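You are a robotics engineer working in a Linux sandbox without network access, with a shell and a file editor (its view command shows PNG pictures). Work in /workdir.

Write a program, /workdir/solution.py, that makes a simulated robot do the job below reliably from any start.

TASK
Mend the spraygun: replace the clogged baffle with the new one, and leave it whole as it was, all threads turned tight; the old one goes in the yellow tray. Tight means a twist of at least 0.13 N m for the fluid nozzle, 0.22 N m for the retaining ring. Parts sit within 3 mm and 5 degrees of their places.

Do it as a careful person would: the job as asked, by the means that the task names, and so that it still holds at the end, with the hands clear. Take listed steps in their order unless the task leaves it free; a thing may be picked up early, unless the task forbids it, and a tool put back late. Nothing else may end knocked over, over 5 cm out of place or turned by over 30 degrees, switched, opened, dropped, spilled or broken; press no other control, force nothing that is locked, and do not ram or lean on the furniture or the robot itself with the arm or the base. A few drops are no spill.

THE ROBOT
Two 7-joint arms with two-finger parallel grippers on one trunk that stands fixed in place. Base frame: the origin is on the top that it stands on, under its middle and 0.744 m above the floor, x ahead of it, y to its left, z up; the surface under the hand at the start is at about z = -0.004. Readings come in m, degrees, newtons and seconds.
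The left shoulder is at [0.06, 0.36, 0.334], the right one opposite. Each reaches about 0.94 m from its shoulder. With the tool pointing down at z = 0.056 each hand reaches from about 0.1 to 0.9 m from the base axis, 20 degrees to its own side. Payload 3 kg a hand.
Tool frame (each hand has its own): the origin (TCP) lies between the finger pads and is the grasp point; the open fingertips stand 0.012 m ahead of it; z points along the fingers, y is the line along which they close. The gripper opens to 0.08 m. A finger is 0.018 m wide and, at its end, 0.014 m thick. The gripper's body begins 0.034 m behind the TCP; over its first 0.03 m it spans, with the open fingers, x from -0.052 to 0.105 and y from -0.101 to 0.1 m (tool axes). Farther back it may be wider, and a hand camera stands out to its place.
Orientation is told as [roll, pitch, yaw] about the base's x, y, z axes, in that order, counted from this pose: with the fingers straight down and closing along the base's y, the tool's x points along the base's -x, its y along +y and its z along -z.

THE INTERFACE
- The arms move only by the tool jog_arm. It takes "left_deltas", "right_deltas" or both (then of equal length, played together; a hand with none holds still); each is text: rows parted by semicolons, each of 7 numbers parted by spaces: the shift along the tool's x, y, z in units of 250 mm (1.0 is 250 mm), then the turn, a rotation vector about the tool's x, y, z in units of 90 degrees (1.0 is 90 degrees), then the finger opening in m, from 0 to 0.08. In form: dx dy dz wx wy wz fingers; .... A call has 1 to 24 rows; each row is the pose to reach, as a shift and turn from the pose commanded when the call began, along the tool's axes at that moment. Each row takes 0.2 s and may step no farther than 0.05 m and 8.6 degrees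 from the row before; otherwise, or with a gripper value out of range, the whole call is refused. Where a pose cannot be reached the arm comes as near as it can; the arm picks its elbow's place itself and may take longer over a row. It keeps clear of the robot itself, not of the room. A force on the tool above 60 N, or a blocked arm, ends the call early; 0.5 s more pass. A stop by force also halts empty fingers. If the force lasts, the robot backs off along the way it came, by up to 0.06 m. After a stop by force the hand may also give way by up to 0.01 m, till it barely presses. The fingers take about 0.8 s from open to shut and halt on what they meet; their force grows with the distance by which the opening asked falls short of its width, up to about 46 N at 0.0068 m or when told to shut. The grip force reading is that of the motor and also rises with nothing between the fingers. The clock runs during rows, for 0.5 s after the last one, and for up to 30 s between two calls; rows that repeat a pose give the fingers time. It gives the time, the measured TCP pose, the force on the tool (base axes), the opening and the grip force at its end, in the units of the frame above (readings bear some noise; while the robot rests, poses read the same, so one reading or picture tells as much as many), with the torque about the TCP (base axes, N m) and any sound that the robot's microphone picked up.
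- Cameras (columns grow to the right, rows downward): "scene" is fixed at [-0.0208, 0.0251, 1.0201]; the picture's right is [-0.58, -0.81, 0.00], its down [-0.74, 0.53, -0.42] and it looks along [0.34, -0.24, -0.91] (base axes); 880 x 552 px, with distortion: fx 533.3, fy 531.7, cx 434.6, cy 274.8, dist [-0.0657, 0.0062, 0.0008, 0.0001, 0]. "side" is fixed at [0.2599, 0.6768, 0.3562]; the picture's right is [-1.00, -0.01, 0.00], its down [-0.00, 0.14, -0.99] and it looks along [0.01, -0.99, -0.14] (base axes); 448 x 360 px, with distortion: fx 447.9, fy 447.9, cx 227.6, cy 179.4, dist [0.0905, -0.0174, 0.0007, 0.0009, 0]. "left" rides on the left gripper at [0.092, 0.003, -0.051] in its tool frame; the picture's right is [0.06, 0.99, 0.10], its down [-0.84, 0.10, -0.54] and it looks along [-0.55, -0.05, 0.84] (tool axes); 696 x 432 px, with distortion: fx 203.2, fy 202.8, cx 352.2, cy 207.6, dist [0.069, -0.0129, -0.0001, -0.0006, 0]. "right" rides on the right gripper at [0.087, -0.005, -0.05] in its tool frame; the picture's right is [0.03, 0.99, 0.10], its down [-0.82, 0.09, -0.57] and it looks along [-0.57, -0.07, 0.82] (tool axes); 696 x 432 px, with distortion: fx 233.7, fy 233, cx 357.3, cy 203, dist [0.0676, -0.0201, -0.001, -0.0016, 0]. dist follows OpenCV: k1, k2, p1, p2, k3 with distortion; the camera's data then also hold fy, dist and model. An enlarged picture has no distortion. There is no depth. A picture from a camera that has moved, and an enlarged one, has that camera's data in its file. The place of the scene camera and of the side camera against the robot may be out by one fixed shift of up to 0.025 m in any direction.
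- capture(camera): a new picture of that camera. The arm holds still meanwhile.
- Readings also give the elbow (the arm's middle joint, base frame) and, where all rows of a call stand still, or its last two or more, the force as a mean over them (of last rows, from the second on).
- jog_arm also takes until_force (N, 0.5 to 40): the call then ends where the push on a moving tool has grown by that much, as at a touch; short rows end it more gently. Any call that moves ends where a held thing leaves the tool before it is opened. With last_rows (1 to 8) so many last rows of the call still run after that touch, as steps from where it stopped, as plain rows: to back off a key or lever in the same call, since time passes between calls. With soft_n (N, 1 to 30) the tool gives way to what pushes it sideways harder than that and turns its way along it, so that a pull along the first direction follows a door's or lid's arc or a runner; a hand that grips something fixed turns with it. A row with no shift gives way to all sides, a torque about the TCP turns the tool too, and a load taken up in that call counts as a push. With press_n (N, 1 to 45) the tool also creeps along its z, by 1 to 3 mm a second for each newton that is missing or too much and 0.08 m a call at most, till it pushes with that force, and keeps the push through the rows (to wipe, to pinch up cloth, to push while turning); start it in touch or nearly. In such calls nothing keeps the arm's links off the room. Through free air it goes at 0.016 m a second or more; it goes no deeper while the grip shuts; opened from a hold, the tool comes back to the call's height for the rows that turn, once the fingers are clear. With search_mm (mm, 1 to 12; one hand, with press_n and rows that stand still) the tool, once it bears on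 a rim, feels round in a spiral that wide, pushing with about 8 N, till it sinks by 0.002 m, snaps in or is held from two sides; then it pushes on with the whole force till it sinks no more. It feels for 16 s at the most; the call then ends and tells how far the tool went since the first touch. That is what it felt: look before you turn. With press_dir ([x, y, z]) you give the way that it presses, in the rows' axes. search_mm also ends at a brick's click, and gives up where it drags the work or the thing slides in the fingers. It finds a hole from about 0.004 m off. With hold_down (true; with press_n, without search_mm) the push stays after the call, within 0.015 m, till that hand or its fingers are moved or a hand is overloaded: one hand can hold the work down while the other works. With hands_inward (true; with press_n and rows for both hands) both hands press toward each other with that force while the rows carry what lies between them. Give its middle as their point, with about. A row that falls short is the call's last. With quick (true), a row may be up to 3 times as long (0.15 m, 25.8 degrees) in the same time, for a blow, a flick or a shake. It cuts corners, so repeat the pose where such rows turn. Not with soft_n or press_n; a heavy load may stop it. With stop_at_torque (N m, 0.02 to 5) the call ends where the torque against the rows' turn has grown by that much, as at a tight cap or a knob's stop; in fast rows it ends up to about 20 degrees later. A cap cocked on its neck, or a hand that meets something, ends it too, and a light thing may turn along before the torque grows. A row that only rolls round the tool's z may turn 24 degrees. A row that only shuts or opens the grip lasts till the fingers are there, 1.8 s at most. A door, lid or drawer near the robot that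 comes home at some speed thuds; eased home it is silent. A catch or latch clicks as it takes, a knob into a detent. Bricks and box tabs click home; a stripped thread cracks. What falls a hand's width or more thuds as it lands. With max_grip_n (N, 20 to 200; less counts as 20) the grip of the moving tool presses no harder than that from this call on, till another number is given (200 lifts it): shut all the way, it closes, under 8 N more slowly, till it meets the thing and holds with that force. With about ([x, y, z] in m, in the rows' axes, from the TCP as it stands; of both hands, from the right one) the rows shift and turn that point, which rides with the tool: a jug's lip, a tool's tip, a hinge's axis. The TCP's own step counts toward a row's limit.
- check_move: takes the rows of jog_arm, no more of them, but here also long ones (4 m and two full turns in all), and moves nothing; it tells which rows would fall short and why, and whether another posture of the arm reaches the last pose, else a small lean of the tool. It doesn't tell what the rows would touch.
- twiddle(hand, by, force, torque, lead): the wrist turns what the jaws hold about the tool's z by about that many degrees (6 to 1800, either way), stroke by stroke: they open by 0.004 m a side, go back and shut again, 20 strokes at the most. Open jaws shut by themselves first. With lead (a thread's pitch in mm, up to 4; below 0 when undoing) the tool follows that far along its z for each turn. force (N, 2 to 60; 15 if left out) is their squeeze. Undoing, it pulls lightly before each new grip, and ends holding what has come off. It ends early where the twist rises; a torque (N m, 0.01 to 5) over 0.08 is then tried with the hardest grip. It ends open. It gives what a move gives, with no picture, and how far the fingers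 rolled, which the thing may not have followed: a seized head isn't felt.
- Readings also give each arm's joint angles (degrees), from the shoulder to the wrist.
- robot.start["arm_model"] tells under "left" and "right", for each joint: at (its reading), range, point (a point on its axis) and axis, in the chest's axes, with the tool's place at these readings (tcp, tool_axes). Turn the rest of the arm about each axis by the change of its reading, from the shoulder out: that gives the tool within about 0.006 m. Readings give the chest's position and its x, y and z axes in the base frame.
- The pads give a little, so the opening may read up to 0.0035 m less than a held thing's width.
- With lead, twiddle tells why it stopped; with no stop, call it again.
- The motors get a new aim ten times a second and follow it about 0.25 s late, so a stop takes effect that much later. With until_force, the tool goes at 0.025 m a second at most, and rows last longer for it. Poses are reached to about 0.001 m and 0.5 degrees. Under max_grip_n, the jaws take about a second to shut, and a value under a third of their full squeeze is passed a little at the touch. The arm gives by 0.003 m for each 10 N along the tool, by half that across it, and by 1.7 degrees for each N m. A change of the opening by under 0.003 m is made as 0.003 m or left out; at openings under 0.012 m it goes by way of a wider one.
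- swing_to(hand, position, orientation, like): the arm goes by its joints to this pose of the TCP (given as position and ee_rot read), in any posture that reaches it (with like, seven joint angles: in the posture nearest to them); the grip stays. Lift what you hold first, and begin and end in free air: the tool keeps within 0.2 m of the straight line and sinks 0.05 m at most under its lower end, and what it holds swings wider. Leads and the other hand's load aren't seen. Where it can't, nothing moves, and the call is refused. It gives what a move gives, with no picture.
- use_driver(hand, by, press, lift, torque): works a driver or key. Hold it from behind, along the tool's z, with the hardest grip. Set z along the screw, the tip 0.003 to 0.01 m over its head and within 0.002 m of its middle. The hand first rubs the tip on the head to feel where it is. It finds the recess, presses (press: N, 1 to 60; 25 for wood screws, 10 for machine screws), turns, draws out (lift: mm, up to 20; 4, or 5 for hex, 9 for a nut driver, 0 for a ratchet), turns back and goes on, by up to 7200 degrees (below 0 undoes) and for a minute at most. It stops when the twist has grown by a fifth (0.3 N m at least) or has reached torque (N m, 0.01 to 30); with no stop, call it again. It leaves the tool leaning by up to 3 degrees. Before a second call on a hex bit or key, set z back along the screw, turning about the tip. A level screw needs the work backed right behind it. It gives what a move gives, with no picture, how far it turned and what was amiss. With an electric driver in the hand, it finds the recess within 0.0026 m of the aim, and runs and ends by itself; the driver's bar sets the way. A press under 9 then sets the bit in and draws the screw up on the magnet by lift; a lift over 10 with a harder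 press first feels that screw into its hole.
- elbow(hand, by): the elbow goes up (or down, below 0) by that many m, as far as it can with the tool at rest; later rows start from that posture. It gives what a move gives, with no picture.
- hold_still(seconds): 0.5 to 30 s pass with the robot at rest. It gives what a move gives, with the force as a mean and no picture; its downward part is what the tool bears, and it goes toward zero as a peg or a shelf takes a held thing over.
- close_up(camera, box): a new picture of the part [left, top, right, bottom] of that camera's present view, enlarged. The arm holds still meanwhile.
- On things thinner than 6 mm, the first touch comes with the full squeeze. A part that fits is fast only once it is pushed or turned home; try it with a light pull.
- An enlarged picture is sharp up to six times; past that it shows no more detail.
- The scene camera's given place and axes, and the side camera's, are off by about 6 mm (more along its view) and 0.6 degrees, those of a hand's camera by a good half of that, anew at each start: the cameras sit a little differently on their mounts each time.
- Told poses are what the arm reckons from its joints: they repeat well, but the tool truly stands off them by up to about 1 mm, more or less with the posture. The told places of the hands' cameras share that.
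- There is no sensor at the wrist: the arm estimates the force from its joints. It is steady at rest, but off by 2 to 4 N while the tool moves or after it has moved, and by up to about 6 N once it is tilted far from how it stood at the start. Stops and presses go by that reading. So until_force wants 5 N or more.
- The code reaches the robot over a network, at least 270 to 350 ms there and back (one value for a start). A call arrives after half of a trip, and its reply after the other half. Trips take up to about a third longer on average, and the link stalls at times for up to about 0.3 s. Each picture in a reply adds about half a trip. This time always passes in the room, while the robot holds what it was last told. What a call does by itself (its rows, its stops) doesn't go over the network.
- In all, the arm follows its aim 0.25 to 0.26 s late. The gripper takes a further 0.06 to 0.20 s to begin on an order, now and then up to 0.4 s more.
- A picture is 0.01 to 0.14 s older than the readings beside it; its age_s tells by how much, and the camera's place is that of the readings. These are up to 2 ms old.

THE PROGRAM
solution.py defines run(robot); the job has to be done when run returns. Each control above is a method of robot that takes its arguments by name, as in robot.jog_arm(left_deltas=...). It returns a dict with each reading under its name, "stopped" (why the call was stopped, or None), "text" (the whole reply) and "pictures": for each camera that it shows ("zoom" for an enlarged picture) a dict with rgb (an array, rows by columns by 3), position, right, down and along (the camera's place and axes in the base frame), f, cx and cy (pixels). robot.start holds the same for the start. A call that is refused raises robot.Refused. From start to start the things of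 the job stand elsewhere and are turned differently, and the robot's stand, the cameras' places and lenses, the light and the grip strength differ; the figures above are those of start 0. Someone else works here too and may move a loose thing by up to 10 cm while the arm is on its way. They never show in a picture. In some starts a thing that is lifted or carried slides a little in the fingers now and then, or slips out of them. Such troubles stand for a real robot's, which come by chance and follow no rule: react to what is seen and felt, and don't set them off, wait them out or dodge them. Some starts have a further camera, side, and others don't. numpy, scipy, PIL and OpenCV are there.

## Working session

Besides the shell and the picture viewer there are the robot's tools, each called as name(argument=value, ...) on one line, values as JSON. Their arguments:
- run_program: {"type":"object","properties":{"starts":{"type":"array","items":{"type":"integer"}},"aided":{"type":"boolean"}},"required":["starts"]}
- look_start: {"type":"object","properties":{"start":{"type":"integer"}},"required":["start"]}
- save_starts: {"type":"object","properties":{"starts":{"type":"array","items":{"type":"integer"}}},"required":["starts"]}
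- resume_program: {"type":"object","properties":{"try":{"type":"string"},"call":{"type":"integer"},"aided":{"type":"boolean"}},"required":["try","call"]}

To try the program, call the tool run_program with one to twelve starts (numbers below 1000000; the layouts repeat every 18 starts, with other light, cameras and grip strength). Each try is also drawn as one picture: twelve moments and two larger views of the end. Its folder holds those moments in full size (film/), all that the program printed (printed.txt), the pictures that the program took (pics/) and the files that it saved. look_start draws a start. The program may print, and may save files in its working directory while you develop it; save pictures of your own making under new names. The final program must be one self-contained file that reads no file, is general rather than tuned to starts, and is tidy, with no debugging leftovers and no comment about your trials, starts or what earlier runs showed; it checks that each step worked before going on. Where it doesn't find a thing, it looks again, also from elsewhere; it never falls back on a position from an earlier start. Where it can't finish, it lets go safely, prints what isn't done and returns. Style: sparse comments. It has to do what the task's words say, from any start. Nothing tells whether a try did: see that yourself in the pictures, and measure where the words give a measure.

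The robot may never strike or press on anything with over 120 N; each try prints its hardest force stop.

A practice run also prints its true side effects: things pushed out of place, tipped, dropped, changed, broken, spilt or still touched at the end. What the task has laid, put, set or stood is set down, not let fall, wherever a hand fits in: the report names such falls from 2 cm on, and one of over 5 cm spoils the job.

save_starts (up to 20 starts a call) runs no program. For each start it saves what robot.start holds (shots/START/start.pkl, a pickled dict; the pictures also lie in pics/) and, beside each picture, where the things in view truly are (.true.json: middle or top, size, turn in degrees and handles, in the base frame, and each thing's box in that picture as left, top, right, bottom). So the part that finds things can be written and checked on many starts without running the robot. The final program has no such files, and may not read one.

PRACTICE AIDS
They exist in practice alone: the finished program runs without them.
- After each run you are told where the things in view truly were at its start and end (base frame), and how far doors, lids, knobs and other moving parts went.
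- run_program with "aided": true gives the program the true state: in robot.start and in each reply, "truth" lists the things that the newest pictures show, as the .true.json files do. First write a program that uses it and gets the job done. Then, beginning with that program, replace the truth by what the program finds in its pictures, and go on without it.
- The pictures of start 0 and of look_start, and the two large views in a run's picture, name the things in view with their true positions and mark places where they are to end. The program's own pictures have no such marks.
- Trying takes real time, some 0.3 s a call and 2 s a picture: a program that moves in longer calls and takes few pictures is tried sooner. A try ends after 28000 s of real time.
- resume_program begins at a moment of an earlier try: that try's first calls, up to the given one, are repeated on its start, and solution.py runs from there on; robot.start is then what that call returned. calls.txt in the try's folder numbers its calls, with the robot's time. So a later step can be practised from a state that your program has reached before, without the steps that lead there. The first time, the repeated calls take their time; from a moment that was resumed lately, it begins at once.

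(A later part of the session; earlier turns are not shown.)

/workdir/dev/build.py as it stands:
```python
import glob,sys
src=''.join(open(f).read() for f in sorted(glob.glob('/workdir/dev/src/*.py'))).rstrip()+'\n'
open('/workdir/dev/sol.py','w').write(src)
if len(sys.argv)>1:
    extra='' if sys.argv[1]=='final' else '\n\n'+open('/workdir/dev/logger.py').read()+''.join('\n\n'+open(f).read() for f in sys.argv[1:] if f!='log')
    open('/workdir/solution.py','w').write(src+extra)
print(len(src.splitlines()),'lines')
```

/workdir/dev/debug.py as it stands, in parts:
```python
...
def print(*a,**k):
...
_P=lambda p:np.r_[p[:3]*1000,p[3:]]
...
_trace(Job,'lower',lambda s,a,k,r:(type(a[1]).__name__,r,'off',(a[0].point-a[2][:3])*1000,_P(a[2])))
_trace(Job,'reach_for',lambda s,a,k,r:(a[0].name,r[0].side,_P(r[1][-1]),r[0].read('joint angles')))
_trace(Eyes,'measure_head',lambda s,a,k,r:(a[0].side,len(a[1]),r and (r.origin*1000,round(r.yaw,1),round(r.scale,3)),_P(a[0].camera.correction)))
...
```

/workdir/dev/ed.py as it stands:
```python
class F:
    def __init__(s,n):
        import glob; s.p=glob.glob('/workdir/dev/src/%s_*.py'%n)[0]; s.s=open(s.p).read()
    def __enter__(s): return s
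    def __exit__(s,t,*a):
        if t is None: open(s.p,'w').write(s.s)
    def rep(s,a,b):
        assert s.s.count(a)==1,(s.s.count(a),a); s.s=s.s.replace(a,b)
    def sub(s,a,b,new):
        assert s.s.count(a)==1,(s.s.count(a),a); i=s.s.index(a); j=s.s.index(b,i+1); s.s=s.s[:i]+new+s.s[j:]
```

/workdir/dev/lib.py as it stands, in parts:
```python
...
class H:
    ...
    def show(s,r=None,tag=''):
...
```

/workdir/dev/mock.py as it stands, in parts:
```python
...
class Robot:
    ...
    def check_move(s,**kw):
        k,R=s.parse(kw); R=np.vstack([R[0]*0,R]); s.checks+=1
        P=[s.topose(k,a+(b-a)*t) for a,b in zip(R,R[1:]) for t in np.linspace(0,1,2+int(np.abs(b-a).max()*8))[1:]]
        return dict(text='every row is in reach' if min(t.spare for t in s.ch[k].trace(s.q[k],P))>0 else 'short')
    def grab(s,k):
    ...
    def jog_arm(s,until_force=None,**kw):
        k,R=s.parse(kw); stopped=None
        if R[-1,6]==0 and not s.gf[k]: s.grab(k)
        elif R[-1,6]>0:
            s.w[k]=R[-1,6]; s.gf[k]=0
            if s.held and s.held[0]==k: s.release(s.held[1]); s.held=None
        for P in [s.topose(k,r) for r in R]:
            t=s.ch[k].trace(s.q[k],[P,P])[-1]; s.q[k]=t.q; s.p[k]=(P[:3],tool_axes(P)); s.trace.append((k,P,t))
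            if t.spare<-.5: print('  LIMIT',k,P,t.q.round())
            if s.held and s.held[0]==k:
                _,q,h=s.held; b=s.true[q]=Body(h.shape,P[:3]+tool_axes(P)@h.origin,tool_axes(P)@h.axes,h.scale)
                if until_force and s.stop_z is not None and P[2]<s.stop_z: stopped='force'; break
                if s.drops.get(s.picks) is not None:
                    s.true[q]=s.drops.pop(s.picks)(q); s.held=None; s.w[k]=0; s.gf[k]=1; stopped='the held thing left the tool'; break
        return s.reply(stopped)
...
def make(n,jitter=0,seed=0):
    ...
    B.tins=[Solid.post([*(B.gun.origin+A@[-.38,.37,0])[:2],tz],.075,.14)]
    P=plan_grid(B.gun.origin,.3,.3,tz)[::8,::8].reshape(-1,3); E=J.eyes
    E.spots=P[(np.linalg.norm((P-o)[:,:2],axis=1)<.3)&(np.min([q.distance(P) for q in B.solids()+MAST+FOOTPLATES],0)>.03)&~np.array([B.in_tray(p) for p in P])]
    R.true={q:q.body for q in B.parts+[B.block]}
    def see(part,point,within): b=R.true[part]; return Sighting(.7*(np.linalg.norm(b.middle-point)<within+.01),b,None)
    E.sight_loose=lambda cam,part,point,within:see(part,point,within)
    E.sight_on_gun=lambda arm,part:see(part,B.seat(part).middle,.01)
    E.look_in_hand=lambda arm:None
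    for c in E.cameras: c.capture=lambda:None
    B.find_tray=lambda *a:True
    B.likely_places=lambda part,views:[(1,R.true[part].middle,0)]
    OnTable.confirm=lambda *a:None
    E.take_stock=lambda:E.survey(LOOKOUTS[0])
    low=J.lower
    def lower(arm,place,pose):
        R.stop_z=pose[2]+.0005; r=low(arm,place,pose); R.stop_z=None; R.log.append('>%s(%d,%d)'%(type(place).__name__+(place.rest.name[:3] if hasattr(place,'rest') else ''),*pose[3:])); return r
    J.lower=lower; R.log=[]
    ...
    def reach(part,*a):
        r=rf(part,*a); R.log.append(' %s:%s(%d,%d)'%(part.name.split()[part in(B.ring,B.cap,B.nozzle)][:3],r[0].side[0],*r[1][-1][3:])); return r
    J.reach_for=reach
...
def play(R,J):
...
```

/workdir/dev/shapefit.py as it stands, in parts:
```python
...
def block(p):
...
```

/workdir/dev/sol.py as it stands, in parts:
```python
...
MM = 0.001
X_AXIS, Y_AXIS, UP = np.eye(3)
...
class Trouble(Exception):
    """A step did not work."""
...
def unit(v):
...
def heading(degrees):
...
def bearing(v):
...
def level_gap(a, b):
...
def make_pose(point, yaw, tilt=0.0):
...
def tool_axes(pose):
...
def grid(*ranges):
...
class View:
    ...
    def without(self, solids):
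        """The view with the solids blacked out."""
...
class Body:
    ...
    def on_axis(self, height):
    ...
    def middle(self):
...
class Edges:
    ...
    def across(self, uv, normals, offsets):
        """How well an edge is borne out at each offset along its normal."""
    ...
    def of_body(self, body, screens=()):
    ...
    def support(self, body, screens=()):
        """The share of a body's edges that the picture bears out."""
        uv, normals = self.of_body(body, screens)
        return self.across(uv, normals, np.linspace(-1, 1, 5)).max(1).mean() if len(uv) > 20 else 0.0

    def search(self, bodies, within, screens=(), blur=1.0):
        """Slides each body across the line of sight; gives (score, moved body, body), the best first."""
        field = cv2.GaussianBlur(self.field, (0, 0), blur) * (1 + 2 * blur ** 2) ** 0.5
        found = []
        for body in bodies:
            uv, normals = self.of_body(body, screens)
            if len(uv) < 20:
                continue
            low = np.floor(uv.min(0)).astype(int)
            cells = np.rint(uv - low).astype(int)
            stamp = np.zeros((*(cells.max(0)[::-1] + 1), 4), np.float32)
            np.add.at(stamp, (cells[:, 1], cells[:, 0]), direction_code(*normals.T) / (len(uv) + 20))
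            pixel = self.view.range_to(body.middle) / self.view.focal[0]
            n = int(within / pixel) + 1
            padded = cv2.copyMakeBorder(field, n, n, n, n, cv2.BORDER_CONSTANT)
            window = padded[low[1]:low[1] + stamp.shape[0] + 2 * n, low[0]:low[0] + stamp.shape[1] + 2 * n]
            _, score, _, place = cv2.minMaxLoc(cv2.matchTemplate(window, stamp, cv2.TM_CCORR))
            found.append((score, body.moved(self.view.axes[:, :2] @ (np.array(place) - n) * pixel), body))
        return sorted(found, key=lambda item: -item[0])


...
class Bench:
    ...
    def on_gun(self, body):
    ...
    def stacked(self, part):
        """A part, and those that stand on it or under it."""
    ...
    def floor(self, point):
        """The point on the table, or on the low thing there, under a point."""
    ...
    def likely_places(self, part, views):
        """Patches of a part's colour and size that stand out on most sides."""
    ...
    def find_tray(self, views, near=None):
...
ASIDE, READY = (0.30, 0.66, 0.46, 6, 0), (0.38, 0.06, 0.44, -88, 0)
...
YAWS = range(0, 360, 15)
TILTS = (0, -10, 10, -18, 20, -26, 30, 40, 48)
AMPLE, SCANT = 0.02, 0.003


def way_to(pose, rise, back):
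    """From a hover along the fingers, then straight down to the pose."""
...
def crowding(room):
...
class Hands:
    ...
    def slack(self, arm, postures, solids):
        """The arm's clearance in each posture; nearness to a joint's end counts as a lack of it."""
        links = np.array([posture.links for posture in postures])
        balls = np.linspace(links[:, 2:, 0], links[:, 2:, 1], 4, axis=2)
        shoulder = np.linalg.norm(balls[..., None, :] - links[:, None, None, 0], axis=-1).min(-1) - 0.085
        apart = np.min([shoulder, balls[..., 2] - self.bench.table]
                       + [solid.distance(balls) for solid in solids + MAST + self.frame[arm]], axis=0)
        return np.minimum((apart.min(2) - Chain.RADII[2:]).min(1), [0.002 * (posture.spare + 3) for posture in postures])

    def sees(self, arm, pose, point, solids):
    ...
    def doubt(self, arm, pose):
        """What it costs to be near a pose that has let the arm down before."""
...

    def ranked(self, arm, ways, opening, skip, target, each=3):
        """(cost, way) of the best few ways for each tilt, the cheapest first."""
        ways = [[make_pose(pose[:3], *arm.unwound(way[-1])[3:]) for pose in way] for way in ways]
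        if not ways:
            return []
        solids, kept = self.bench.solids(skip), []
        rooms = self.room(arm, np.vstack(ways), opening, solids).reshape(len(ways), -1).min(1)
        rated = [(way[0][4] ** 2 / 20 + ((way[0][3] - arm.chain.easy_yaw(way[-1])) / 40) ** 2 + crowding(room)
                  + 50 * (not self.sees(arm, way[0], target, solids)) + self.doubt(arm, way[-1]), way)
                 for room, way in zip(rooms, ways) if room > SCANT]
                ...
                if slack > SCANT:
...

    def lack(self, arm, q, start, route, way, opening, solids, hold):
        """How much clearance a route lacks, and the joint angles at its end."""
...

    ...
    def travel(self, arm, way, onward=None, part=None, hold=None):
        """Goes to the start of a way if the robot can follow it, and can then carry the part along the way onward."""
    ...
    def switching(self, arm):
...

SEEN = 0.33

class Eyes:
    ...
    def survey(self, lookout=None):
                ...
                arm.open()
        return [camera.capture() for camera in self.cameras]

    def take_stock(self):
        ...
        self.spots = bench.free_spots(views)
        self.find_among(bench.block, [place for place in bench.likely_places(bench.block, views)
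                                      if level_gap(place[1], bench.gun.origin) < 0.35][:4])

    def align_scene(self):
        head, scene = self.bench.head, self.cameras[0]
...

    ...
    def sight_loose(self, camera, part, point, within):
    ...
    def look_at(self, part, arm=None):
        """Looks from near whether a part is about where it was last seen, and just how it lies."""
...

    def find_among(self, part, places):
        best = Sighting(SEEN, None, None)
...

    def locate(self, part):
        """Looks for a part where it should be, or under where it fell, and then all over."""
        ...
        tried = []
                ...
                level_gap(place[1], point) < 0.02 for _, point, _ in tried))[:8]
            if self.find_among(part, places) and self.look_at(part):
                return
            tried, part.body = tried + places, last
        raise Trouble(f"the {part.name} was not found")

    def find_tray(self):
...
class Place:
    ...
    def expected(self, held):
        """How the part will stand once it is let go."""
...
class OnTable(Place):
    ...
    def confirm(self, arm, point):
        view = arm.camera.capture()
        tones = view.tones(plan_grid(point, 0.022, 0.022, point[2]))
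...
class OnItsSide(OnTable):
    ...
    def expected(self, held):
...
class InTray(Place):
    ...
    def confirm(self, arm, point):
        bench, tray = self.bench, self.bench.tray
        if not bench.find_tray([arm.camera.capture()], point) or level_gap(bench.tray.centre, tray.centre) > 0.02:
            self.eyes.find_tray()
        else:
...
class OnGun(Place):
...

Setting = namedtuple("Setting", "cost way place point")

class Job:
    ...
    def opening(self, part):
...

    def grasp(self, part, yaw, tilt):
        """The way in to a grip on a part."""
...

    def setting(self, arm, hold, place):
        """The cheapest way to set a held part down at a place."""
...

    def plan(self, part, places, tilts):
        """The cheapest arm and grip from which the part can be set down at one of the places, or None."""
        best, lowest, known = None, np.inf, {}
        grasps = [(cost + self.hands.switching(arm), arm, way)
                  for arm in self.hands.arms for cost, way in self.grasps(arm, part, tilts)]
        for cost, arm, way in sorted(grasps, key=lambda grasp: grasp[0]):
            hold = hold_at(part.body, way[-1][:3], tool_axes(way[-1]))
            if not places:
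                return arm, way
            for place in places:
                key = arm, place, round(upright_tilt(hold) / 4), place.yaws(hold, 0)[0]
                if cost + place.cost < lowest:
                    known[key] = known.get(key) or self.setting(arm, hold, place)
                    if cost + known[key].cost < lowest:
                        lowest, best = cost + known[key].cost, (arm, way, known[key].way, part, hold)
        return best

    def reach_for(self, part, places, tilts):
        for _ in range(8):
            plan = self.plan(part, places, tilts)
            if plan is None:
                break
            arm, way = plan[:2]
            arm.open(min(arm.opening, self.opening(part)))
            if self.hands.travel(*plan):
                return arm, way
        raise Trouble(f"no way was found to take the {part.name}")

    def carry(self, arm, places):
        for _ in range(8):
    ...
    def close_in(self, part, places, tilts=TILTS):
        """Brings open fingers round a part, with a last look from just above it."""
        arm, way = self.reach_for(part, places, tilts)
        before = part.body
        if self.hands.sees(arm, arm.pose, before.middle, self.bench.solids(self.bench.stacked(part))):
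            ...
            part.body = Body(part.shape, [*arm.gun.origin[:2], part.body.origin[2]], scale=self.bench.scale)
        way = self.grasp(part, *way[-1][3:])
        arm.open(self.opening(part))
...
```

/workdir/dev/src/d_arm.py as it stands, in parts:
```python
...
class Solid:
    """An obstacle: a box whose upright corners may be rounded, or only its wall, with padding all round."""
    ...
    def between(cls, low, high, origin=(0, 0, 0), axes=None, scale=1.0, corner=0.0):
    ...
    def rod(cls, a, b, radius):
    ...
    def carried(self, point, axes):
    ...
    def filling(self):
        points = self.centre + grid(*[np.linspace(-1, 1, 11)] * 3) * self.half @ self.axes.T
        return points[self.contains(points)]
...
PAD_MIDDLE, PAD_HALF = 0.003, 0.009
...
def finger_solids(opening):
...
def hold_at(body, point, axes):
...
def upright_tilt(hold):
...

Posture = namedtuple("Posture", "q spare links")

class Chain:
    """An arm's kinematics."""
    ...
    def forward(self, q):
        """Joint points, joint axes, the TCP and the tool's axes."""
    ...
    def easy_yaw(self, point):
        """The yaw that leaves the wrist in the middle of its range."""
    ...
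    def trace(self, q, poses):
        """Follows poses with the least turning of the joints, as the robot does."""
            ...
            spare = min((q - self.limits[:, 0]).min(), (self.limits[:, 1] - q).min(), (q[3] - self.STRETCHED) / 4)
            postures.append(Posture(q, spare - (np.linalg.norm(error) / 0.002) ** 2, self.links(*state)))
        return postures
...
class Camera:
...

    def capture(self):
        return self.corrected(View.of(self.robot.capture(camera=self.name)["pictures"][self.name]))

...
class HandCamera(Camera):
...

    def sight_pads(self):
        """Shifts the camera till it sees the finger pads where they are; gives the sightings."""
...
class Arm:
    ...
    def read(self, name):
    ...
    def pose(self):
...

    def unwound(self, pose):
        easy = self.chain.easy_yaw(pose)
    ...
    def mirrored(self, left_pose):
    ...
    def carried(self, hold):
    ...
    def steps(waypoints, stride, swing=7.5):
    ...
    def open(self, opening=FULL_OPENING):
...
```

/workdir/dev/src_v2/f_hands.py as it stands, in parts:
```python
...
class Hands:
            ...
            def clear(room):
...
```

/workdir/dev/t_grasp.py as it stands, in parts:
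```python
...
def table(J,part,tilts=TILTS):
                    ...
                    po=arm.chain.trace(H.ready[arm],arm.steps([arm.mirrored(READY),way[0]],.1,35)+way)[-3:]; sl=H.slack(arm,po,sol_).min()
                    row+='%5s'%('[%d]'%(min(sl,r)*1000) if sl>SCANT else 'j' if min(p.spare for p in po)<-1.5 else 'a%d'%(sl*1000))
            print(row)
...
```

```bash
cd /workdir/dev && python3 - <<'E'
from ed import F
with F('c') as f:
    f.sub('''        """The share of a body's edges''','    def search','''        """The share of a body's edges that the picture bears out; those of every direction have to show."""
        uv, normals = self.of_body(body, screens)
        if len(uv) <= 20:
            return 0.0
        borne = self.across(uv, normals, np.linspace(-1, 1, 5)).max(1)
        shares = np.column_stack([normals @ heading(angle)[:2] for angle in range(0, 180, 30)]) ** 4
        return min(borne.mean(), 1.4 * (borne @ shares / (shares.sum(0) + 1e-6)).min())

''')
with F('d') as f:
    f.rep("grid(*[np.linspace(-1, 1, 11)] * 3) * self.half @ self.axes.T","grid(*[np.linspace(-1, 1, 11)] * 3) * (self.half + self.padding) @ self.axes.T")
    f.sub('''    def capture(self):
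        hand = finger''','    def sight_pads','')
    f.rep('''    def unwound(self, pose):''','''    def solids(self):
        hand = finger_solids(self.width) + [Solid.between((-0.02, -0.1, -0.11), (0.02, 0.1, -0.036))]
        links = self.chain.links(*self.chain.forward(self.joints))
        return ([solid.carried(self.point, self.axes) for solid in hand]
                + [Solid.rod(*ends, radius) for ends, radius in zip(links, Chain.RADII)])

    def unwound(self, pose):''')
with F('f') as f:
    f.sub('    def ranked(self','    def lack(','''    def ranked(self, arm, ways, opening, skip, target, each=3, least=SCANT):
        """(cost, way) of the best few ways for each tilt that have the least room asked, the cheapest first."""
        ways = [[make_pose(pose[:3], *arm.unwound(way[-1])[3:]) for pose in way] for way in ways]
        if not ways:
            return []
        solids, kept = self.bench.solids(skip), []
        rooms = self.room(arm, np.vstack(ways), opening, solids).reshape(len(ways), -1).min(1)
        rated = [(way[0][4] ** 2 / 20 + ((way[0][3] - arm.chain.easy_yaw(way[-1])) / 40) ** 2 + crowding(room)
                  + 50 * (not self.sees(arm, way[0], target, solids)) + self.doubt(arm, way[-1]), way)
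                 for room, way in zip(rooms, ways) if room > least]
        for cost, way in sorted(rated, key=lambda item: item[0]):
            if cost < HOPELESS and sum(abs(other[0][4] - way[0][4]) < 2 and total < cost + 20
                                       for total, other in kept) < each:
                postures = arm.chain.trace(self.ready[arm], arm.steps([arm.mirrored(READY), way[0]], 0.1, 35) + way)
                slack = self.slack(arm, postures[-len(way):], solids).min()
                if slack > least:
                    kept.append((cost + crowding(slack), way))
        kept.sort(key=lambda item: item[0])
        return [(cost, way) for i, (cost, way) in enumerate(kept)
                if sum(abs(other[0][4] - way[0][4]) < 2 for _, other in kept[:i]) < each]

''')
    f.rep('AMPLE, SCANT = 0.02, 0.003\n','AMPLE, SCANT = 0.02, 0.003\nEASY, HOPELESS = 90, 600\n')
with F('g') as f:
    f.rep('''        return [camera.capture() for camera in self.cameras]
''','''        return [self.capture(camera) for camera in self.cameras]

    def capture(self, camera):
        return camera.capture().without([solid for arm in self.hands.arms for solid in arm.solids()])
''')
    f.rep('view = arm.camera.capture()','view = self.eyes.capture(arm.camera)')
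    f.rep('bench.find_tray([arm.camera.capture()], point) or level_gap(bench.tray.centre, tray.centre) > 0.02:','seen or level_gap(bench.tray.centre, tray.centre) > 0.02:')
    f.rep('''        bench, tray = self.bench, self.bench.tray
''','''        bench, tray = self.bench, self.bench.tray
        seen = bench.find_tray([self.eyes.capture(arm.camera)], point)
''')
    f.sub('    def grasp(self, part, yaw, tilt):','    def setting(self','''    def grasp(self, part, yaw, tilt, short=0.0):
        """The way in to a grip on a part; a leaning hand may stop short of its middle."""
        body, axes = part.body, tool_axes(make_pose(UP, yaw, tilt))
        slant = np.arccos(np.clip(axes[:, 2] @ body.axes[:, 2], -1, 1))
        pad = body.on_axis(part.tip) + body.axes[:, 2] * PAD_HALF * (1 + 0.25 * abs(np.sin(2 * slant)))
        if body.lean > 50 and part is not self.bench.nozzle:
            pad = body.on_axis(min(6 if body.lean > 135 else 14, part.shape.high / 2))
        if self.bench.on_gun(body):
            return OnGun(self.eyes, part).way(make_pose(pad - PAD_MIDDLE * axes[:, 2], yaw, tilt))
        lowest = PAD_HALF * np.abs(axes[2]).sum()
        pad[2] = max(pad[2], self.bench.floor(pad)[2] + lowest + 0.0022)
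        pad -= short * unit(axes[:, 2].round(6) * [1, 1, 0])
        return way_to(make_pose(pad - PAD_MIDDLE * axes[:, 2], yaw, tilt), 0.016, 0.05)

    def grasps(self, part, tilts):
        """The grips on a part, the cheapest first. Where room is short, the most hopeful ones are varied finely."""
        body, hands = part.body, self.hands
        lying = 15 < body.lean < 165
        yaws = [bearing(body.axes[:, 2]) + side for side in (0, 180)] if lying else YAWS
        arms = [arm for arm in hands.arms if arm.gun or not self.bench.on_gun(body)]

        def rated(arm, angles, short=0.0, **options):
            ways = [self.grasp(part, yaw, tilt, short) for yaw, tilt in angles]
            ways = hands.ranked(arm, ways, self.opening(part), self.bench.stacked(part), body.middle, **options)
            return [Grasp(cost + hands.switching(arm) + short / MM * 6, arm, way, short) for cost, way in ways]

        grasps = [grasp for arm in arms for grasp in rated(arm, grid(yaws, tilts))]
        if all(grasp.cost > EASY for grasp in grasps):
            changes = grid([-5, 0, 5] if not lying else [0], [-5, -2.5, 0, 3] if len(tilts) > 1 else [0])
            for arm in arms:
                hopeful = rated(arm, grid(yaws, tilts), each=4, least=-0.012)[:8]
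                angles = [grasp.way[0][3:] + change for grasp in hopeful for change in changes]
                grasps += rated(arm, angles) + rated(arm, angles, 0.004)
        return sorted(grasps, key=lambda grasp: grasp.cost)

''')
    f.rep('''Setting = namedtuple(''','''Grasp = namedtuple("Grasp", "cost arm way short")
Setting = namedtuple(''')
    f.sub('    def plan(self, part, places, tilts):','    def carry(self','''    def plan(self, part, places, tilts):
        """The cheapest grip from which a part can be set down at one of the places, with that way and the hold."""
        best, lowest, known = None, np.inf, {}
        for grasp in self.grasps(part, tilts):
            hold = hold_at(part.body, grasp.way[-1][:3], tool_axes(grasp.way[-1]))
            if not places:
                return grasp, None, hold
            for place in places:
                key = grasp.arm, place, round(upright_tilt(hold) / 4), round(place.yaws(hold, 0)[0])
                if grasp.cost + place.cost < lowest:
                    known[key] = known.get(key) or self.setting(grasp.arm, hold, place)
                    if grasp.cost + known[key].cost < lowest:
                        lowest, best = grasp.cost + known[key].cost, (grasp, known[key].way, hold)
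        return best

    def reach_for(self, part, places, tilts):
        for _ in range(8):
            plan = self.plan(part, places, tilts)
            if plan is None:
                break
            grasp, onward, hold = plan
            grasp.arm.open(min(grasp.arm.opening, self.opening(part)))
            if self.hands.travel(grasp.arm, grasp.way, onward, part, hold):
                return grasp
        raise Trouble(f"no way was found to take the {part.name}")

''')
    f.rep('''        arm, way = self.reach_for(part, places, tilts)
''','''        _, arm, way, short = self.reach_for(part, places, tilts)
''')
    f.rep('way = self.grasp(part, *way[-1][3:])','way = self.grasp(part, *way[-1][3:], short)')
    f.sub('    def find_among(self','    def locate(self','''    def sightings(self, part, places):
        """The bodies that the cameras make out at likely places, the surest first."""
        found = []
        for _, point, i in places:
            seen = self.sight_loose(self.cameras[i], part, point, 0.026)
            if seen and seen.support > SEEN:
                found.append(seen)
                if seen.support > SURE:
                    break
        return [seen.body for seen in sorted(found, key=lambda seen: -seen.support)]

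''')
    f.rep('SEEN = 0.33','SEEN, SURE = 0.33, 0.52')
    f.rep('''            if self.find_among(part, places) and self.look_at(part):
                return
''','''            for part.body in self.sightings(part, places)[:2]:
                if self.look_at(part):
                    return
''')
    f.sub('        self.find_among(bench.block','    def align_scene','''        places = bench.likely_places(bench.block, views)
        blocks = self.sightings(bench.block, [place for place in places if level_gap(place[1], bench.gun.origin) < 0.35][:4])
        bench.block.body = blocks[0] if blocks else None

''')
s=open('mock.py').read()
s=s.replace("for c in E.cameras: c.capture=lambda:None","E.capture=lambda c:None")
s=s.replace("r[0].side[0],*r[1][-1][3:])); return r","r.arm.side[0]+'*'*bool(r.short),*r.way[-1][3:])); return r")
s=s.replace("for t in s.ch[k].trace(s.q[k],P))>0","for t in s.ch[k].trace(s.q[k],P))>-1")
open('mock.py','w').write(s)
s=open('debug.py').read()
s=s.replace("(a[0].name,r[0].side,_P(r[1][-1]),r[0].read('joint angles'))","(a[0].name,r.arm.side,round(r.cost),r.short,_P(r.way[-1]),r.arm.joints)")
open('debug.py','w').write(s)
E
python3 build.py; export OMP_NUM_THREADS=1 OPENBLAS_NUM_THREADS=1; (timeout 550 python3 mock.py "range(0,18,2)" > /tmp/m0.txt 2>&1 &  timeout 550 python3 mock.py "range(1,18,2)" > /tmp/m1.txt 2>&1; wait); cat /tmp/m0.txt /tmp/m1.txt | grep -v LIMIT | cut -c1-520; grep -c LIMIT /tmp/m?.txt
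```

```text
2029 lines
0 OK calls 179 37 fails 0 cpu 8  rin:l(-104,0)>OnTable(-60,0) cap:l(-104,0)>OnTable(-120,0) noz:l(-104,0)>InRestnoz(-75,0) clo:l(-104,0)>InTray(-135,0) new:l(-114,-23)>OnGun(-104,-22) noz:l(-74,0)>OnGun(-104,0) noz:l(-105,0) cap:l(-119,0)>OnGun(-105,0) rin:l(-59,0)>OnGun(-104,0) rin:l(-105,0) []
2 OK calls 179 37 fails 0 cpu 9  rin:l(-105,0)>OnTable(-74,0) cap:l(-105,0)>OnTable(-75,0) noz:l(-105,0)>InRestnoz(-90,0) clo:l(-105,0)>InTray(-119,0) new:l*(-170,-26)>OnGun(-104,-26) noz:l(-89,0)>OnGun(-104,0) noz:l(-105,0) cap:l(-74,0)>OnGun(-104,0) rin:l(-74,0)>OnGun(-105,0) rin:l(-104,0) []
4 OK calls 188 41 fails 1 cpu 13  rin:l(-120,0)>OnTable(-105,0) cap:l(-120,0)>OnTable(-105,0) noz:r(45,0)>InRestnoz(150,0) clo:r(104,10)>InTray(59,9) new:r(45,10)>OnGun(104,9) noz:r(120,10)>OnGun(105,9) noz:r(45,0) cap:r(75,10)>OnGun(59,9) rin:r(90,10)>OnGun(105,9) rin:r(0,0) []
6 OK calls 226 47 fails 1 cpu 23  rin:l(-119,0)>OnTable(-105,0) cap:l(-119,0)>OnTable(-105,0) new:l(-174,-31)>Elsewhere(-150,-30) noz:l(-119,0)>InRestnew(-104,0) clo:r(135,-10)>InTray(90,-9) noz:r(135,-10)>InRestclo(120,-9) new:r(90,10)>OnGun(119,10) noz:r(120,-10)>OnGun(120,-10) noz:r(120,0) cap:r(105,0)>OnGun(90,0) rin:r(60,10)>OnGun(120,9) rin:r(120,0) []
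8 OK calls 180 37 fails 0 cpu 11  rin:l(-105,0)>OnTable(-90,0) cap:l(-105,0)>OnTable(-150,0) noz:l(-105,0)>InRestnoz(-89,0) clo:l(-105,0)>InTray(-120,0) new:l(-270,20)>OnGun(-105,19) noz:l(-90,0)>OnGun(-104,0) noz:l(-104,0) cap:l(-150,0)>OnGun(-105,0) rin:l(-89,0)>OnGun(-105,0) rin:l(-104,0) []
10 FAIL calls 263 52 fails 9 cpu 40  rin:r(75,0)>OnTable(105,0) cap:r(90,10)>OnTable(90,9) noz:r(-45,0)>InRestnew(150,0) clo:r(275,-15)>InTray(180,-14) noz:r(180,-10)>InRestclo(150,-10) new:r(165,-10)>OnTable(105,-10) new:r(105,0)>OnTable(105,0) new:r(104,0)>OnTable(105,0) new:r(104,0)>OnTable(105,0) new:r(105,0)>OnTable(105,0) new:r(104,0)>OnTable(104,0) new:r(105,0)>OnTable(105,0) new:r(104,0)>OnTable(105,0) new:r(105,0)>OnTable(104,0) ['no way was found to take the fluid nozzle; trying again', 'stopped: the new 
12 OK calls 187 39 fails 1 cpu 20  rin:l(-119,0)>OnTable(-105,0) cap:l(-119,-10)>OnTable(-120,-9) noz:r(120,0)>InRestnoz(135,0) clo:r(150,20)>InTray(135,19) new:r(44,10)>OnGun(120,10) noz:r(135,0)>OnGun(120,0) noz:r(120,0) cap:l(-120,-10)>OnGun(-119,-10) rin:l(-105,0)>OnGun(-120,0) rin:l(-120,0) []
14 OK calls 186 39 fails 0 cpu 14  rin:r(105,0)>OnTable(119,0) cap:r(105,0)>OnTable(120,0) noz:r(105,0)>InRestnoz(105,0) clo:l(-104,-10)>InTray(-104,-10) new:l(-40,-5)>OnGun(-105,-4) noz:l(-75,0)>OnGun(-104,0) noz:l(-104,0) cap:r(120,0)>OnGun(105,0) rin:r(120,0)>OnGun(105,0) rin:r(105,0) []
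16 OK calls 179 37 fails 0 cpu 10  rin:l(-105,0)>OnTable(-75,0) cap:l(-105,0)>OnTable(-75,0) noz:l(-105,0)>InRestnoz(-74,0) clo:l(-104,-10)>InTray(-135,-9) new:l(0,0)>OnGun(-105,0) noz:l(-74,0)>OnGun(-105,0) noz:l(-105,0) cap:l(-75,0)>OnGun(-104,0) rin:l(-74,0)>OnGun(-105,0) rin:l(-104,0) []
1 OK calls 197 40 fails 0 cpu 11  rin:l(-105,0)>OnTable(-105,0) cap:l(-105,0)>OnTable(-120,0) noz:l(-105,0)>InRestnew(-149,0) clo:l(-105,0)>InTray(-120,0) noz:l(-150,0)>InRestclo(-119,0) new:l(-75,0)>OnGun(-119,0) noz:l(-120,0)>OnGun(-119,0) noz:l(-105,0) cap:l(-119,0)>OnGun(-105,0) rin:l(-104,0)>OnGun(-120,0) rin:l(-105,0) []
3 OK calls 179 37 fails 0 cpu 12  rin:l(-105,0)>OnTable(-59,0) cap:l(-105,0)>OnTable(-29,0) noz:l(-105,0)>InRestnoz(-75,0) clo:l(-104,-10)>InTray(-104,-9) new:l(-120,10)>OnGun(-105,10) noz:l(-75,0)>OnGun(-105,0) noz:l(-105,0) cap:l(-30,0)>OnGun(-104,0) rin:l(-59,0)>OnGun(-105,0) rin:l(-105,0) []
5 OK calls 228 47 fails 0 cpu 22  rin:r(90,0)>OnTable(104,0) cap:r(90,0)>OnTable(120,0) new:r*(-5,-28)>Elsewhere(90,-28) noz:r(90,0)>InRestnew(105,0) clo:l(-104,-10)>InTray(-75,-10) noz:l(-74,10)>InRestclo(-254,9) new:l(-74,10)>OnGun(-104,9) noz:l(-255,10)>OnGun(-105,9) noz:l(-105,0) cap:r(120,0)>OnGun(90,0) rin:r(104,0)>OnGun(89,0) rin:r(89,0) []
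7 OK calls 176 36 fails 0 cpu 12  rin:l(-105,0)>OnTable(-135,0) cap:l(-105,0)>OnTable(-30,0) noz:l(-105,0)>InRestnoz(-30,0) clo:l(-104,-10)>InTray(-165,-9) new:l(-105,-18)>OnGun(-105,-17) noz:l(-29,0)>OnGun(-105,0) noz:l(-104,0) cap:l(-29,0)>OnGun(-105,0) rin:l(-135,0)>OnGun(-105,0) rin:l(-105,0) []
9 OK calls 190 40 fails 0 cpu 17  rin:r(120,0)>OnTable(105,0) cap:r(119,-10)>OnTable(150,-9) noz:r(120,0)>InRestnoz(120,0) clo:l(-105,20)>InTray(-240,20) new:l(-170,3)>OnGun(-60,2) noz:l(-30,10)>OnGun(-104,9) noz:r(119,0) cap:r(150,-10)>OnGun(119,-10) rin:r(105,0)>OnGun(120,0) rin:r(120,0) []
11 OK calls 202 42 fails 0 cpu 9  rin:l(-104,0)>OnTable(-89,0) cap:l(-104,0)>OnTable(-75,0) noz:l(-104,0)>InRestnew(-104,0) clo:l(-104,0)>InTray(-75,0) noz:l(-105,0)>InRestclo(-75,0) new:l(29,0)>OnGun(-105,0) noz:l(-74,0)>OnGun(-105,0) noz:l(-105,0) cap:l(-75,0)>OnGun(-104,0) rin:l(-90,0)>OnGun(-105,0) rin:l(-105,0) []
13 OK calls 193 40 fails 0 cpu 14  rin:l(-150,0)>OnTable(-104,0) cap:l(-180,10)>OnTable(-120,10) noz:r(120,0)>InRestnoz(240,0) clo:r(135,10)>InTray(59,9) new:l(-155,-10)>OnGun(-120,-9) noz:r(240,0)>OnGun(120,0) noz:r(120,0) cap:r(195,0)>OnGun(134,0) rin:r(75,0)>OnGun(120,0) rin:r(120,0) []
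15 OK calls 186 39 fails 0 cpu 12  rin:l(-120,0)>OnTable(-75,0) cap:l(-120,0)>OnTable(-150,0) noz:r(119,0)>InRestnoz(120,0) clo:l(-120,-10)>InTray(-119,-10) new:l(-225,-18)>OnGun(-119,-18) noz:r(119,0)>OnGun(120,0) noz:r(120,0) cap:r(195,-10)>OnGun(224,-9) rin:r(105,0)>OnGun(119,0) rin:r(120,0) []
17 OK calls 183 40 fails 0 cpu 8  rin:l(-104,0)>OnTable(-120,0) cap:l(-104,0)>OnTable(-60,0) noz:l(-104,0)>InRestnoz(-74,0) clo:l(-104,0)>InTray(-59,0) new:l(-14,-10)>OnGun(-104,-9) noz:l(-74,0)>OnGun(-104,0) noz:l(-105,0) cap:l(-60,0)>OnGun(-104,0) rin:l(-120,0)>OnGun(-105,0) rin:l(-105,0) []
/tmp/m0.txt:0
/tmp/m1.txt:0
```

```bash
cd /workdir/dev && cat > /tmp/a.py <<'E'
import sys; sys.path.insert(0,'/workdir/dev')
from t_grasp import *
for n in (10,28):
    R,J,B=make(n); print(B.gun.origin,B.scale,B.table); J.hands.arms=J.hands.arms[1:]
    table(J,B.ring,(0,)); table(J,B.nozzle,(0,)); table(J,B.old,(0,10,20,30,-10,-18,-26))
E
python3 /tmp/a.py
```

```text
[ 0.078 -0.092  0.134] 1.03762987012987 -0.008
r     -30  -15    0   15   30   45   60   75   90  105  120  135  150  165  180  195  210  225  240  255  270  285  300  315
   0  [6]  [7]  [7]  [7]  [7]  [7]  [6]  [6]  [6]  [5]  [5]  [5]  [4]  [5]  [5]  [5]  [5] a-40 a-40 a-40 a-40 a-40 a-40 a-40
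r     -30  -15    0   15   30   45   60   75   90  105  120  135  150  165  180  195  210  225  240  255  270  285  300  315
   0  [7]  [7]  [7]  [7]  [6]  [6]  [6]  [6]  [6]  [6]  [5]  [5]  [4]  [5]  [5]  [5]  [5] a-33 a-34 a-34 a-34 a-34 a-34 a-34
r     -30  -15    0   15   30   45   60   75   90  105  120  135  150  165  180  195  210  225  240  255  270  285  300  315
 -26  m-8   a0  m-6  m-5    j    j    j    j    j    j    j    j    j  [4]  [7] [12] [13] [11]  [4]  m-1  m-3 [13]  m-2    m
 -18  m-6  [8]  [9]   m1    j    j    j    j    j    j    j    j    j  [4]  [5]  [7] [11] [10]  [5]   m2  [9] [14]   m0    m
 -10  m-1  [8]  [7]  [5]    j    j    j    j    j    j    j    j  [3]  [4]  [5]  [5]  [5]  [6]  [6]  [8]  [9]  [8]  [4]  m-6
   0  [6]  [7]  [7]  [7]  [7]  [7]  [6]  [6]  [5]  [5]  [5]  [5]  [5]  [5]  [5]  [5]  [5] a-42 a-42 a-42 a-42 a-42 a-42 a-42
  10  [4]  [5]  [7]  [8]  [8]  [8]  [6]  [8]  [9]  [8]  [7]  [6]  [5]  [5] a-32 a-60    j    j    j    j    j    j    j    j
  20    j  [5]  [8] [11] [14] [10]  [5]   m1   m2 [13] [14]  [8]  [7]  [4] a-16  m-1    j    j    j    j    j    j    j    j
  30    j  [6] [12] [12] [12] [11]  [4]  m-2  m-9  m-9  a-2 a-28 a-31  a-9   m1  m-6    j    j    j    j    j    j    j    j
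[ 0.078 -0.092  0.134] 1.03762987012987 -0.008
r     -30  -15    0   15   30   45   60   75   90  105  120  135  150  165  180  195  210  225  240  255  270  285  300  315
   0  [6]  [7]  [7]  [7]  [7]  [7]  [6]  [6]  [6]  [5]  [5]  [5]  [4]  [5]  [5]  [5]  [5] a-40 a-40 a-40 a-40 a-40 a-40 a-40
r     -30  -15    0   15   30   45   60   75   90  105  120  135  150  165  180  195  210  225  240  255  270  285  300  315
   0  [7]  [7]  [7]  [7]  [6]  [6]  [6]  [6]  [6]  [6]  [5]  [5]  [4]  [5]  [5]  [5]  [5] a-33 a-33 a-33 a-34 a-34 a-34 a-34
r     -30  -15    0   15   30   45   60   75   90  105  120  135  150  165  180  195  210  225  240  255  270  285  300  315
 -26  m-8   a0  m-6  m-5    j    j    j    j    j    j    j    j    j  [4]  [7] [12] [13] [11]  [4]  m-1  m-3 [13]  m-2    m
 -18  m-6  [8]  [9]   m1    j    j    j    j    j    j    j    j    j  [4]  [5]  [7] [11] [10]  [5]   m2  [9] [14]   m0    m
 -10  m-1  [8]  [7]  [5]    j    j    j    j    j    j    j    j  [4]  [4]  [5]  [5]  [5]  [6]  [6]  [8]  [9]  [8]  [4]  m-6
   0  [6]  [7]  [7]  [7]  [7]  [7]  [6]  [6]  [5]  [5]  [5]  [5]  [5]  [5]  [5]  [5]  [5] a-42 a-42 a-42 a-42 a-42 a-42 a-42
  10  [4]  [5]  [7]  [8]  [8]  [8]  [6]  [8]  [9]  [8]  [7]  [6]  [5]  [5] a-32 a-60    j    j    j    j    j    j    j    j
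  20    j  [5]  [8] [11] [14] [10]  [5]   m1   m2 [13] [14]  [8]  [7]  [4] a-16  m-1    j    j    j    j    j    j    j    j
  30    j  [6] [12] [12] [12] [11]  [4]  m-2  m-9  m-9  a-2 a-28 a-31  a-9   m1  m-6    j    j    j    j    j    j    j    j
```

```bash
cd /workdir && ls runs/026_start10 runs/026_start10/film; python3 dev/mont.py pics/m.jpg 2 700 shots/10/pics/*scene.png runs/026_start10/film/*0[5]*
```

```text
runs/026_start10:
calls.txt
debug.txt
film
film.png
fit
log.pkl
pics
printed.txt
solution.py

runs/026_start10/film:
00_0s.png
01_9s.png
02_17s.png
03_30s.png
04_42s.png
05_56s.png
06_62s.png
07_64s.png
08_72s.png
09_87s.png
10_98s.png
11_111s.png
```

View /workdir/pics/m.jpg

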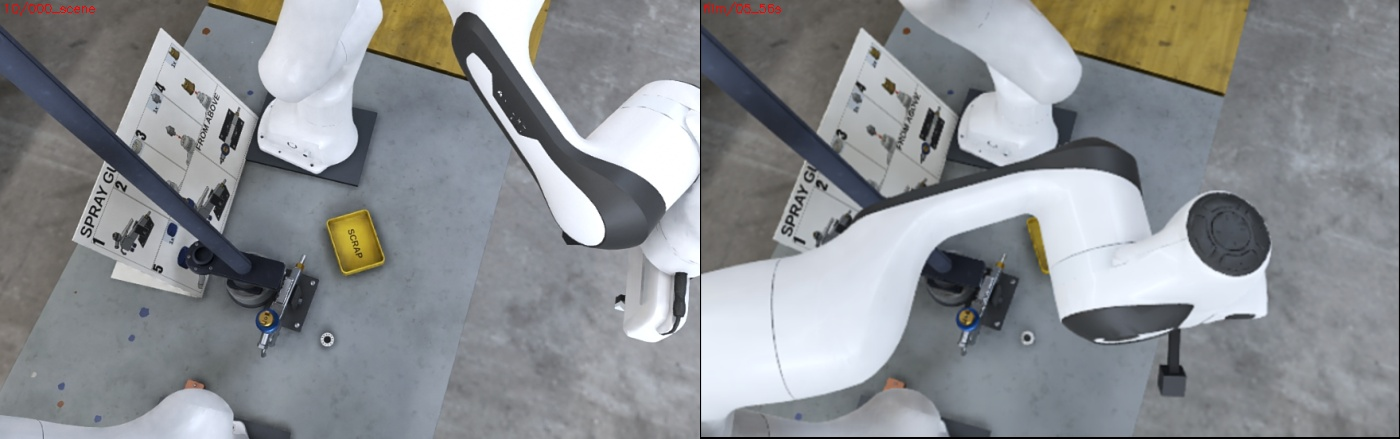

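```bash
cd /workdir/dev && python3 - <<'E'
from ed import F
with F('d') as f:
    f.rep('"q spare links"','"q spare miss links"')
    f.rep("Posture(q, spare - (np.linalg.norm(error) / 0.002) ** 2, self.links(*state))","Posture(q, spare, max(0, np.linalg.norm(error) - 0.002), self.links(*state))")
with F('f') as f:
    f.rep('''"""The arm's clearance in each posture; nearness to a joint's end counts as a lack of it."""''','''"""The arm's clearance in each posture; there is none where it misses its pose."""''')
    f.rep("[0.002 * (posture.spare + 3) for posture in postures])","[-posture.miss or 1 for posture in postures])")
    f.sub("                postures = arm.chain.trace(self.ready[arm]","        kept.sort","""                postures = arm.chain.trace(self.ready[arm], arm.steps([arm.mirrored(READY), way[0]], 0.1, 35) + way)
                slack = self.slack(arm, postures[-len(way):], solids).min()
                spare = min(posture.spare for posture in postures[-len(way):])
                if slack > least:
                    kept.append((cost + crowding(slack) + max(0, 7 - spare) ** 2, way))
""")
s=open('mock.py').read()
s=s.replace("min(t.spare for t in s.ch[k].trace(s.q[k],P))>-1","max(t.miss for t in s.ch[k].trace(s.q[k],P))<.001").replace("if t.spare<-.5","if t.miss>.001")
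open('mock.py','w').write(s)
s=open('t_grasp.py').read()
s=s.replace("min(p.spare for p in po)<-1.5","max(p.miss for p in po)>0")
open('t_grasp.py','w').write(s)
E
cat > mk.sh <<'E'
#!/bin/bash
# usage: mk.sh script "list" [args]  -> runs on two cpus
export OMP_NUM_THREADS=1 OPENBLAS_NUM_THREADS=1; cd /workdir/dev; python3 build.py >/dev/null
s=$1; l=$2; shift; shift
timeout 560 python3 $s "list($l)[0::2]" "$@" > /tmp/m0.txt 2>&1 &
timeout 560 python3 $s "list($l)[1::2]" "$@" > /tmp/m1.txt 2>&1; wait; cat /tmp/m0.txt /tmp/m1.txt
E
chmod +x mk.sh; ./mk.sh mock.py "[10,6,4,12]" | cut -c1-520
```

```text
10 FAIL calls 266 53 fails 10 cpu 48  rin:r(75,0)>OnTable(105,0) cap:r(90,10)>OnTable(90,9) noz:r(25,0)>InRestnew(150,0) clo:r(275,-15)>InTray(180,-15) noz:l(-44,20)>InRestclo(-105,19) new:l(-165,0)>OnTable(-120,0) new:l(-120,0)>OnTable(-119,0) new:l(-119,0)>OnTable(-119,0) new:l(-119,0)>OnTable(-119,0) new:l(-119,0)>OnTable(-119,0) new:l(-119,0)>OnTable(-119,0) new:l(-119,0)>OnTable(-119,0) new:l(-119,0)>OnTable(-119,0) new:l(-120,0)>OnTable(-119,0) ['stopped: the new baffle could not be brought to its place']
4 OK calls 183 38 fails 0 cpu 10  rin:l(-120,0)>OnTable(-105,0) cap:l(-120,0)>OnTable(-105,0) noz:l(-120,0)>InRestnoz(-15,0) clo:l(-120,0)>InTray(-104,0) new:l(-150,-10)>OnGun(-119,-9) noz:l(-60,10)>OnGun(-120,9) noz:l(-119,0) cap:l(-105,0)>OnGun(-119,0) rin:l(-105,0)>OnGun(-120,0) rin:l(-119,0) []
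6 OK calls 224 47 fails 0 cpu 20  rin:l(-119,0)>OnTable(-105,0) cap:l(-119,0)>OnTable(-105,0) new:l(-174,-31)>Elsewhere(-150,-30) noz:l(-119,0)>InRestnew(-104,0) clo:r(135,-10)>InTray(90,-9) noz:r(75,-10)>InRestclo(119,-9) new:r(90,10)>OnGun(120,9) noz:r(119,-10)>OnGun(120,-9) noz:r(120,0) cap:r(105,0)>OnGun(89,0) rin:r(60,10)>OnGun(120,9) rin:r(120,0) []
12 OK calls 187 39 fails 0 cpu 18  rin:l(-119,0)>OnTable(-105,0) cap:l(-119,-10)>OnTable(-120,-9) noz:r(120,0)>InRestnoz(135,0) clo:r(150,20)>InTray(135,19) new:r(44,10)>OnGun(120,10) noz:r(135,0)>OnGun(120,0) noz:r(120,0) cap:l(-120,-10)>OnGun(-119,-10) rin:l(-105,0)>OnGun(-120,0) rin:l(-120,0) []
```

```bash
cd /workdir/dev && python3 - <<'E'
from ed import F
with F('g') as f:
    f.rep('''        part.body = place.expected(arm.carried(part.hold))
''','''        part.body = place.expected(arm.carried(part.hold))
        place.cost *= 2.5
''')
E
python3 build.py; cat > /tmp/a.py <<'E'
import sys; sys.path.insert(0,'/workdir/dev')
from mock import *
R,J,B=make(int(sys.argv[1])); H=J.hands
tr=H.travel; lk=H.lack; L=[]
def lack(arm,q,start,route,way,opening,solids,hold):
    r=lk(arm,q,start,route,way,opening,solids,hold); L.append((r[0],arm,q,start,route,way,opening,solids,hold)); return r
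H.lack=lack
def travel(arm,way,onward=None,*a):
    L.clear(); c=R.checks; r=tr(arm,way,onward,*a)
    if not r:
        l,arm,q,start,route,way,opening,solids,hold=min(L[-100:],key=lambda t:t[0])
        poses = np.array([start] + arm.steps([start, *route], 0.022, 12)); po=arm.chain.trace(q,[*poses,*way[1:]])
        print('FAIL',arm.side,len(L),R.checks-c,'lack %.3f'%l,start,way[-1],'room',H.room(arm,poses,opening,solids,hold).min().round(3),'slack',H.slack(arm,po,solids).min().round(3),H.slack(arm,po,solids)[-3:],'miss %.3f'%max(p.miss for p in po),po[-1].q.round())
    return r
H.travel=travel
print(play(R,J),''.join(R.log))
E
OMP_NUM_THREADS=1 python3 /tmp/a.py 10 | cut -c1-420
```

```text
2031 lines
FAIL right 120 0 lack 0.184 [  0.078  -0.092   0.281 135.      0.   ] [ 0.078 -0.092  0.16  75.     0.   ] room 0.02 slack -0.037 [ 0.018  0.    -0.037] miss 0.000 [-45.  56. 112. 174. -64.  59.  53.]
FAIL right 120 0 lack 0.181 [  0.078  -0.092   0.281 135.      0.   ] [  0.078  -0.092   0.16  165.      0.   ] room 0.02 slack -0.036 [ 0.014  0.    -0.036] miss 0.000 [-46.  56. 112. 174. -64.  59. -37.]
FAIL right 120 0 lack 0.065 [  0.078  -0.092   0.281 135.      0.   ] [ 0.078 -0.092  0.16   0.     0.   ] room 0.02 slack -0.013 [ 0.018  0.    -0.013] miss 0.004 [-53.  43. 123. 174. -51.  48. 119.]
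FAIL right 120 0 lack 0.156 [  0.078  -0.092   0.281 135.      0.   ] [  0.078  -0.092   0.16  205.      0.   ] room 0.02 slack -0.017 [0.043 0.036 0.018] miss 0.000 [  36.  -60.   70.  173.   67.   62. -162.]
FAIL right 120 0 lack 0.182 [  0.078  -0.092   0.281 135.      0.   ] [  0.078  -0.092   0.16  120.      0.   ] room 0.02 slack -0.036 [ 0.014 -0.    -0.036] miss 0.000 [-45.  56. 112. 174. -64.  59.   8.]
FAIL right 120 0 lack 0.077 [  0.078  -0.092   0.281 135.      0.   ] [  0.078  -0.092   0.16  -20.      0.   ] room 0.02 slack -0.015 [-0.001 -0.005 -0.015] miss 0.015 [-74.  29. 154. 174. -20.  38. 119.]
FAIL right 120 0 lack 0.084 [ 0.078 -0.092  0.225 25.     0.   ] [  0.179  -0.077   0.018 150.      0.   ] room 0.02 slack -0.014 [-0.014  0.01   0.02 ] miss 0.000 [ -46.   97.   66.  162. -115.   90.  -33.]
FAIL right 120 0 lack 0.087 [ 0.078 -0.092  0.225 25.     0.   ] [  0.179  -0.077   0.018 195.      0.   ] room 0.02 slack -0.014 [-0.014  0.01   0.02 ] miss 0.000 [ -46.   96.   66.  162. -114.   89.  -77.]
FAIL right 120 0 lack 0.087 [ 0.078 -0.092  0.225 25.     0.   ] [  0.179  -0.077   0.018 150.      0.   ] room 0.02 slack -0.014 [-0.014  0.01   0.02 ] miss 0.000 [ -46.   97.   66.  162. -115.   90.  -33.]
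FAIL right 120 0 lack 0.086 [ 0.078 -0.092  0.225 25.     0.   ] [  0.179  -0.077   0.018 195.      0.   ] room 0.02 slack -0.014 [-0.014  0.01   0.02 ] miss 0.000 [ -46.   97.   66.  162. -115.   90.  -78.]
FAIL right 120 0 lack 0.193 [  0.077  -0.087   0.235 285.    -18.   ] [ 0.078 -0.092  0.154 25.     0.   ] room 0.02 slack -0.039 [ 0.032  0.01  -0.039] miss 0.000 [-45.  54. 111. 174. -65.  56. 103.]
FAIL right 120 0 lack 0.193 [  0.077  -0.087   0.235 285.    -18.   ] [  0.078  -0.092   0.154 200.      0.   ] room 0.02 slack -0.039 [ 0.032  0.01  -0.039] miss 0.000 [-45.  54. 111. 174. -65.  56. -72.]
FAIL right 120 0 lack 0.194 [  0.077  -0.087   0.235 285.    -18.   ] [ 0.078 -0.092  0.154 75.     0.   ] room 0.02 slack -0.039 [ 0.022  0.01  -0.039] miss 0.000 [-45.  54. 111. 174. -65.  56.  53.]
FAIL right 120 0 lack 0.194 [  0.077  -0.087   0.235 285.    -18.   ] [  0.078  -0.092   0.154 135.      0.   ] room 0.02 slack -0.039 [ 0.022  0.01  -0.039] miss 0.000 [-45.  54. 111. 174. -65.  56.  -7.]
FAIL right 88 2 lack 0.000 [  0.077  -0.087   0.235 285.    -18.   ] [  0.078  -0.092   0.154 -45.      0.   ] room 0.017 slack 0.016 [0.042 0.038 0.016] miss 0.000 [ 33. -66.  75. 173.  72.  68.  85.]
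FAIL right 120 0 lack 0.193 [  0.077  -0.087   0.235 285.    -18.   ] [ 0.078 -0.092  0.154 20.     0.   ] room 0.02 slack -0.039 [ 0.032  0.01  -0.039] miss 0.000 [-45.  54. 111. 174. -65.  56. 108.]
FAIL right 120 0 lack 0.193 [  0.077  -0.087   0.235 285.    -18.   ] [  0.078  -0.092   0.154 205.      0.   ] room 0.02 slack -0.039 [ 0.022  0.01  -0.039] miss 0.000 [-45.  54. 111. 174. -65.  56. -77.]
(True, [], 59.950597654)  rin:r(75,0)>OnTable(105,0) cap:r(90,10)>OnTable(90,9) noz:r(25,0)>InRestnew(150,0) clo:r(275,-15)>InTray(180,-15) noz:l(-44,20)>InRestclo(-105,19) new:l(-165,0)>OnTable(-120,0) new:r(225,-18)>OnGun(285,-17) noz:r(135,-18)>OnGun(285,-18) noz:r(25,0) cap:r(90,0)>OnTable(90,0) cap:r(105,20)>OnGun(104,19) rin:r(105,-18)>OnGun(285,-18) rin:r(105,0)
```

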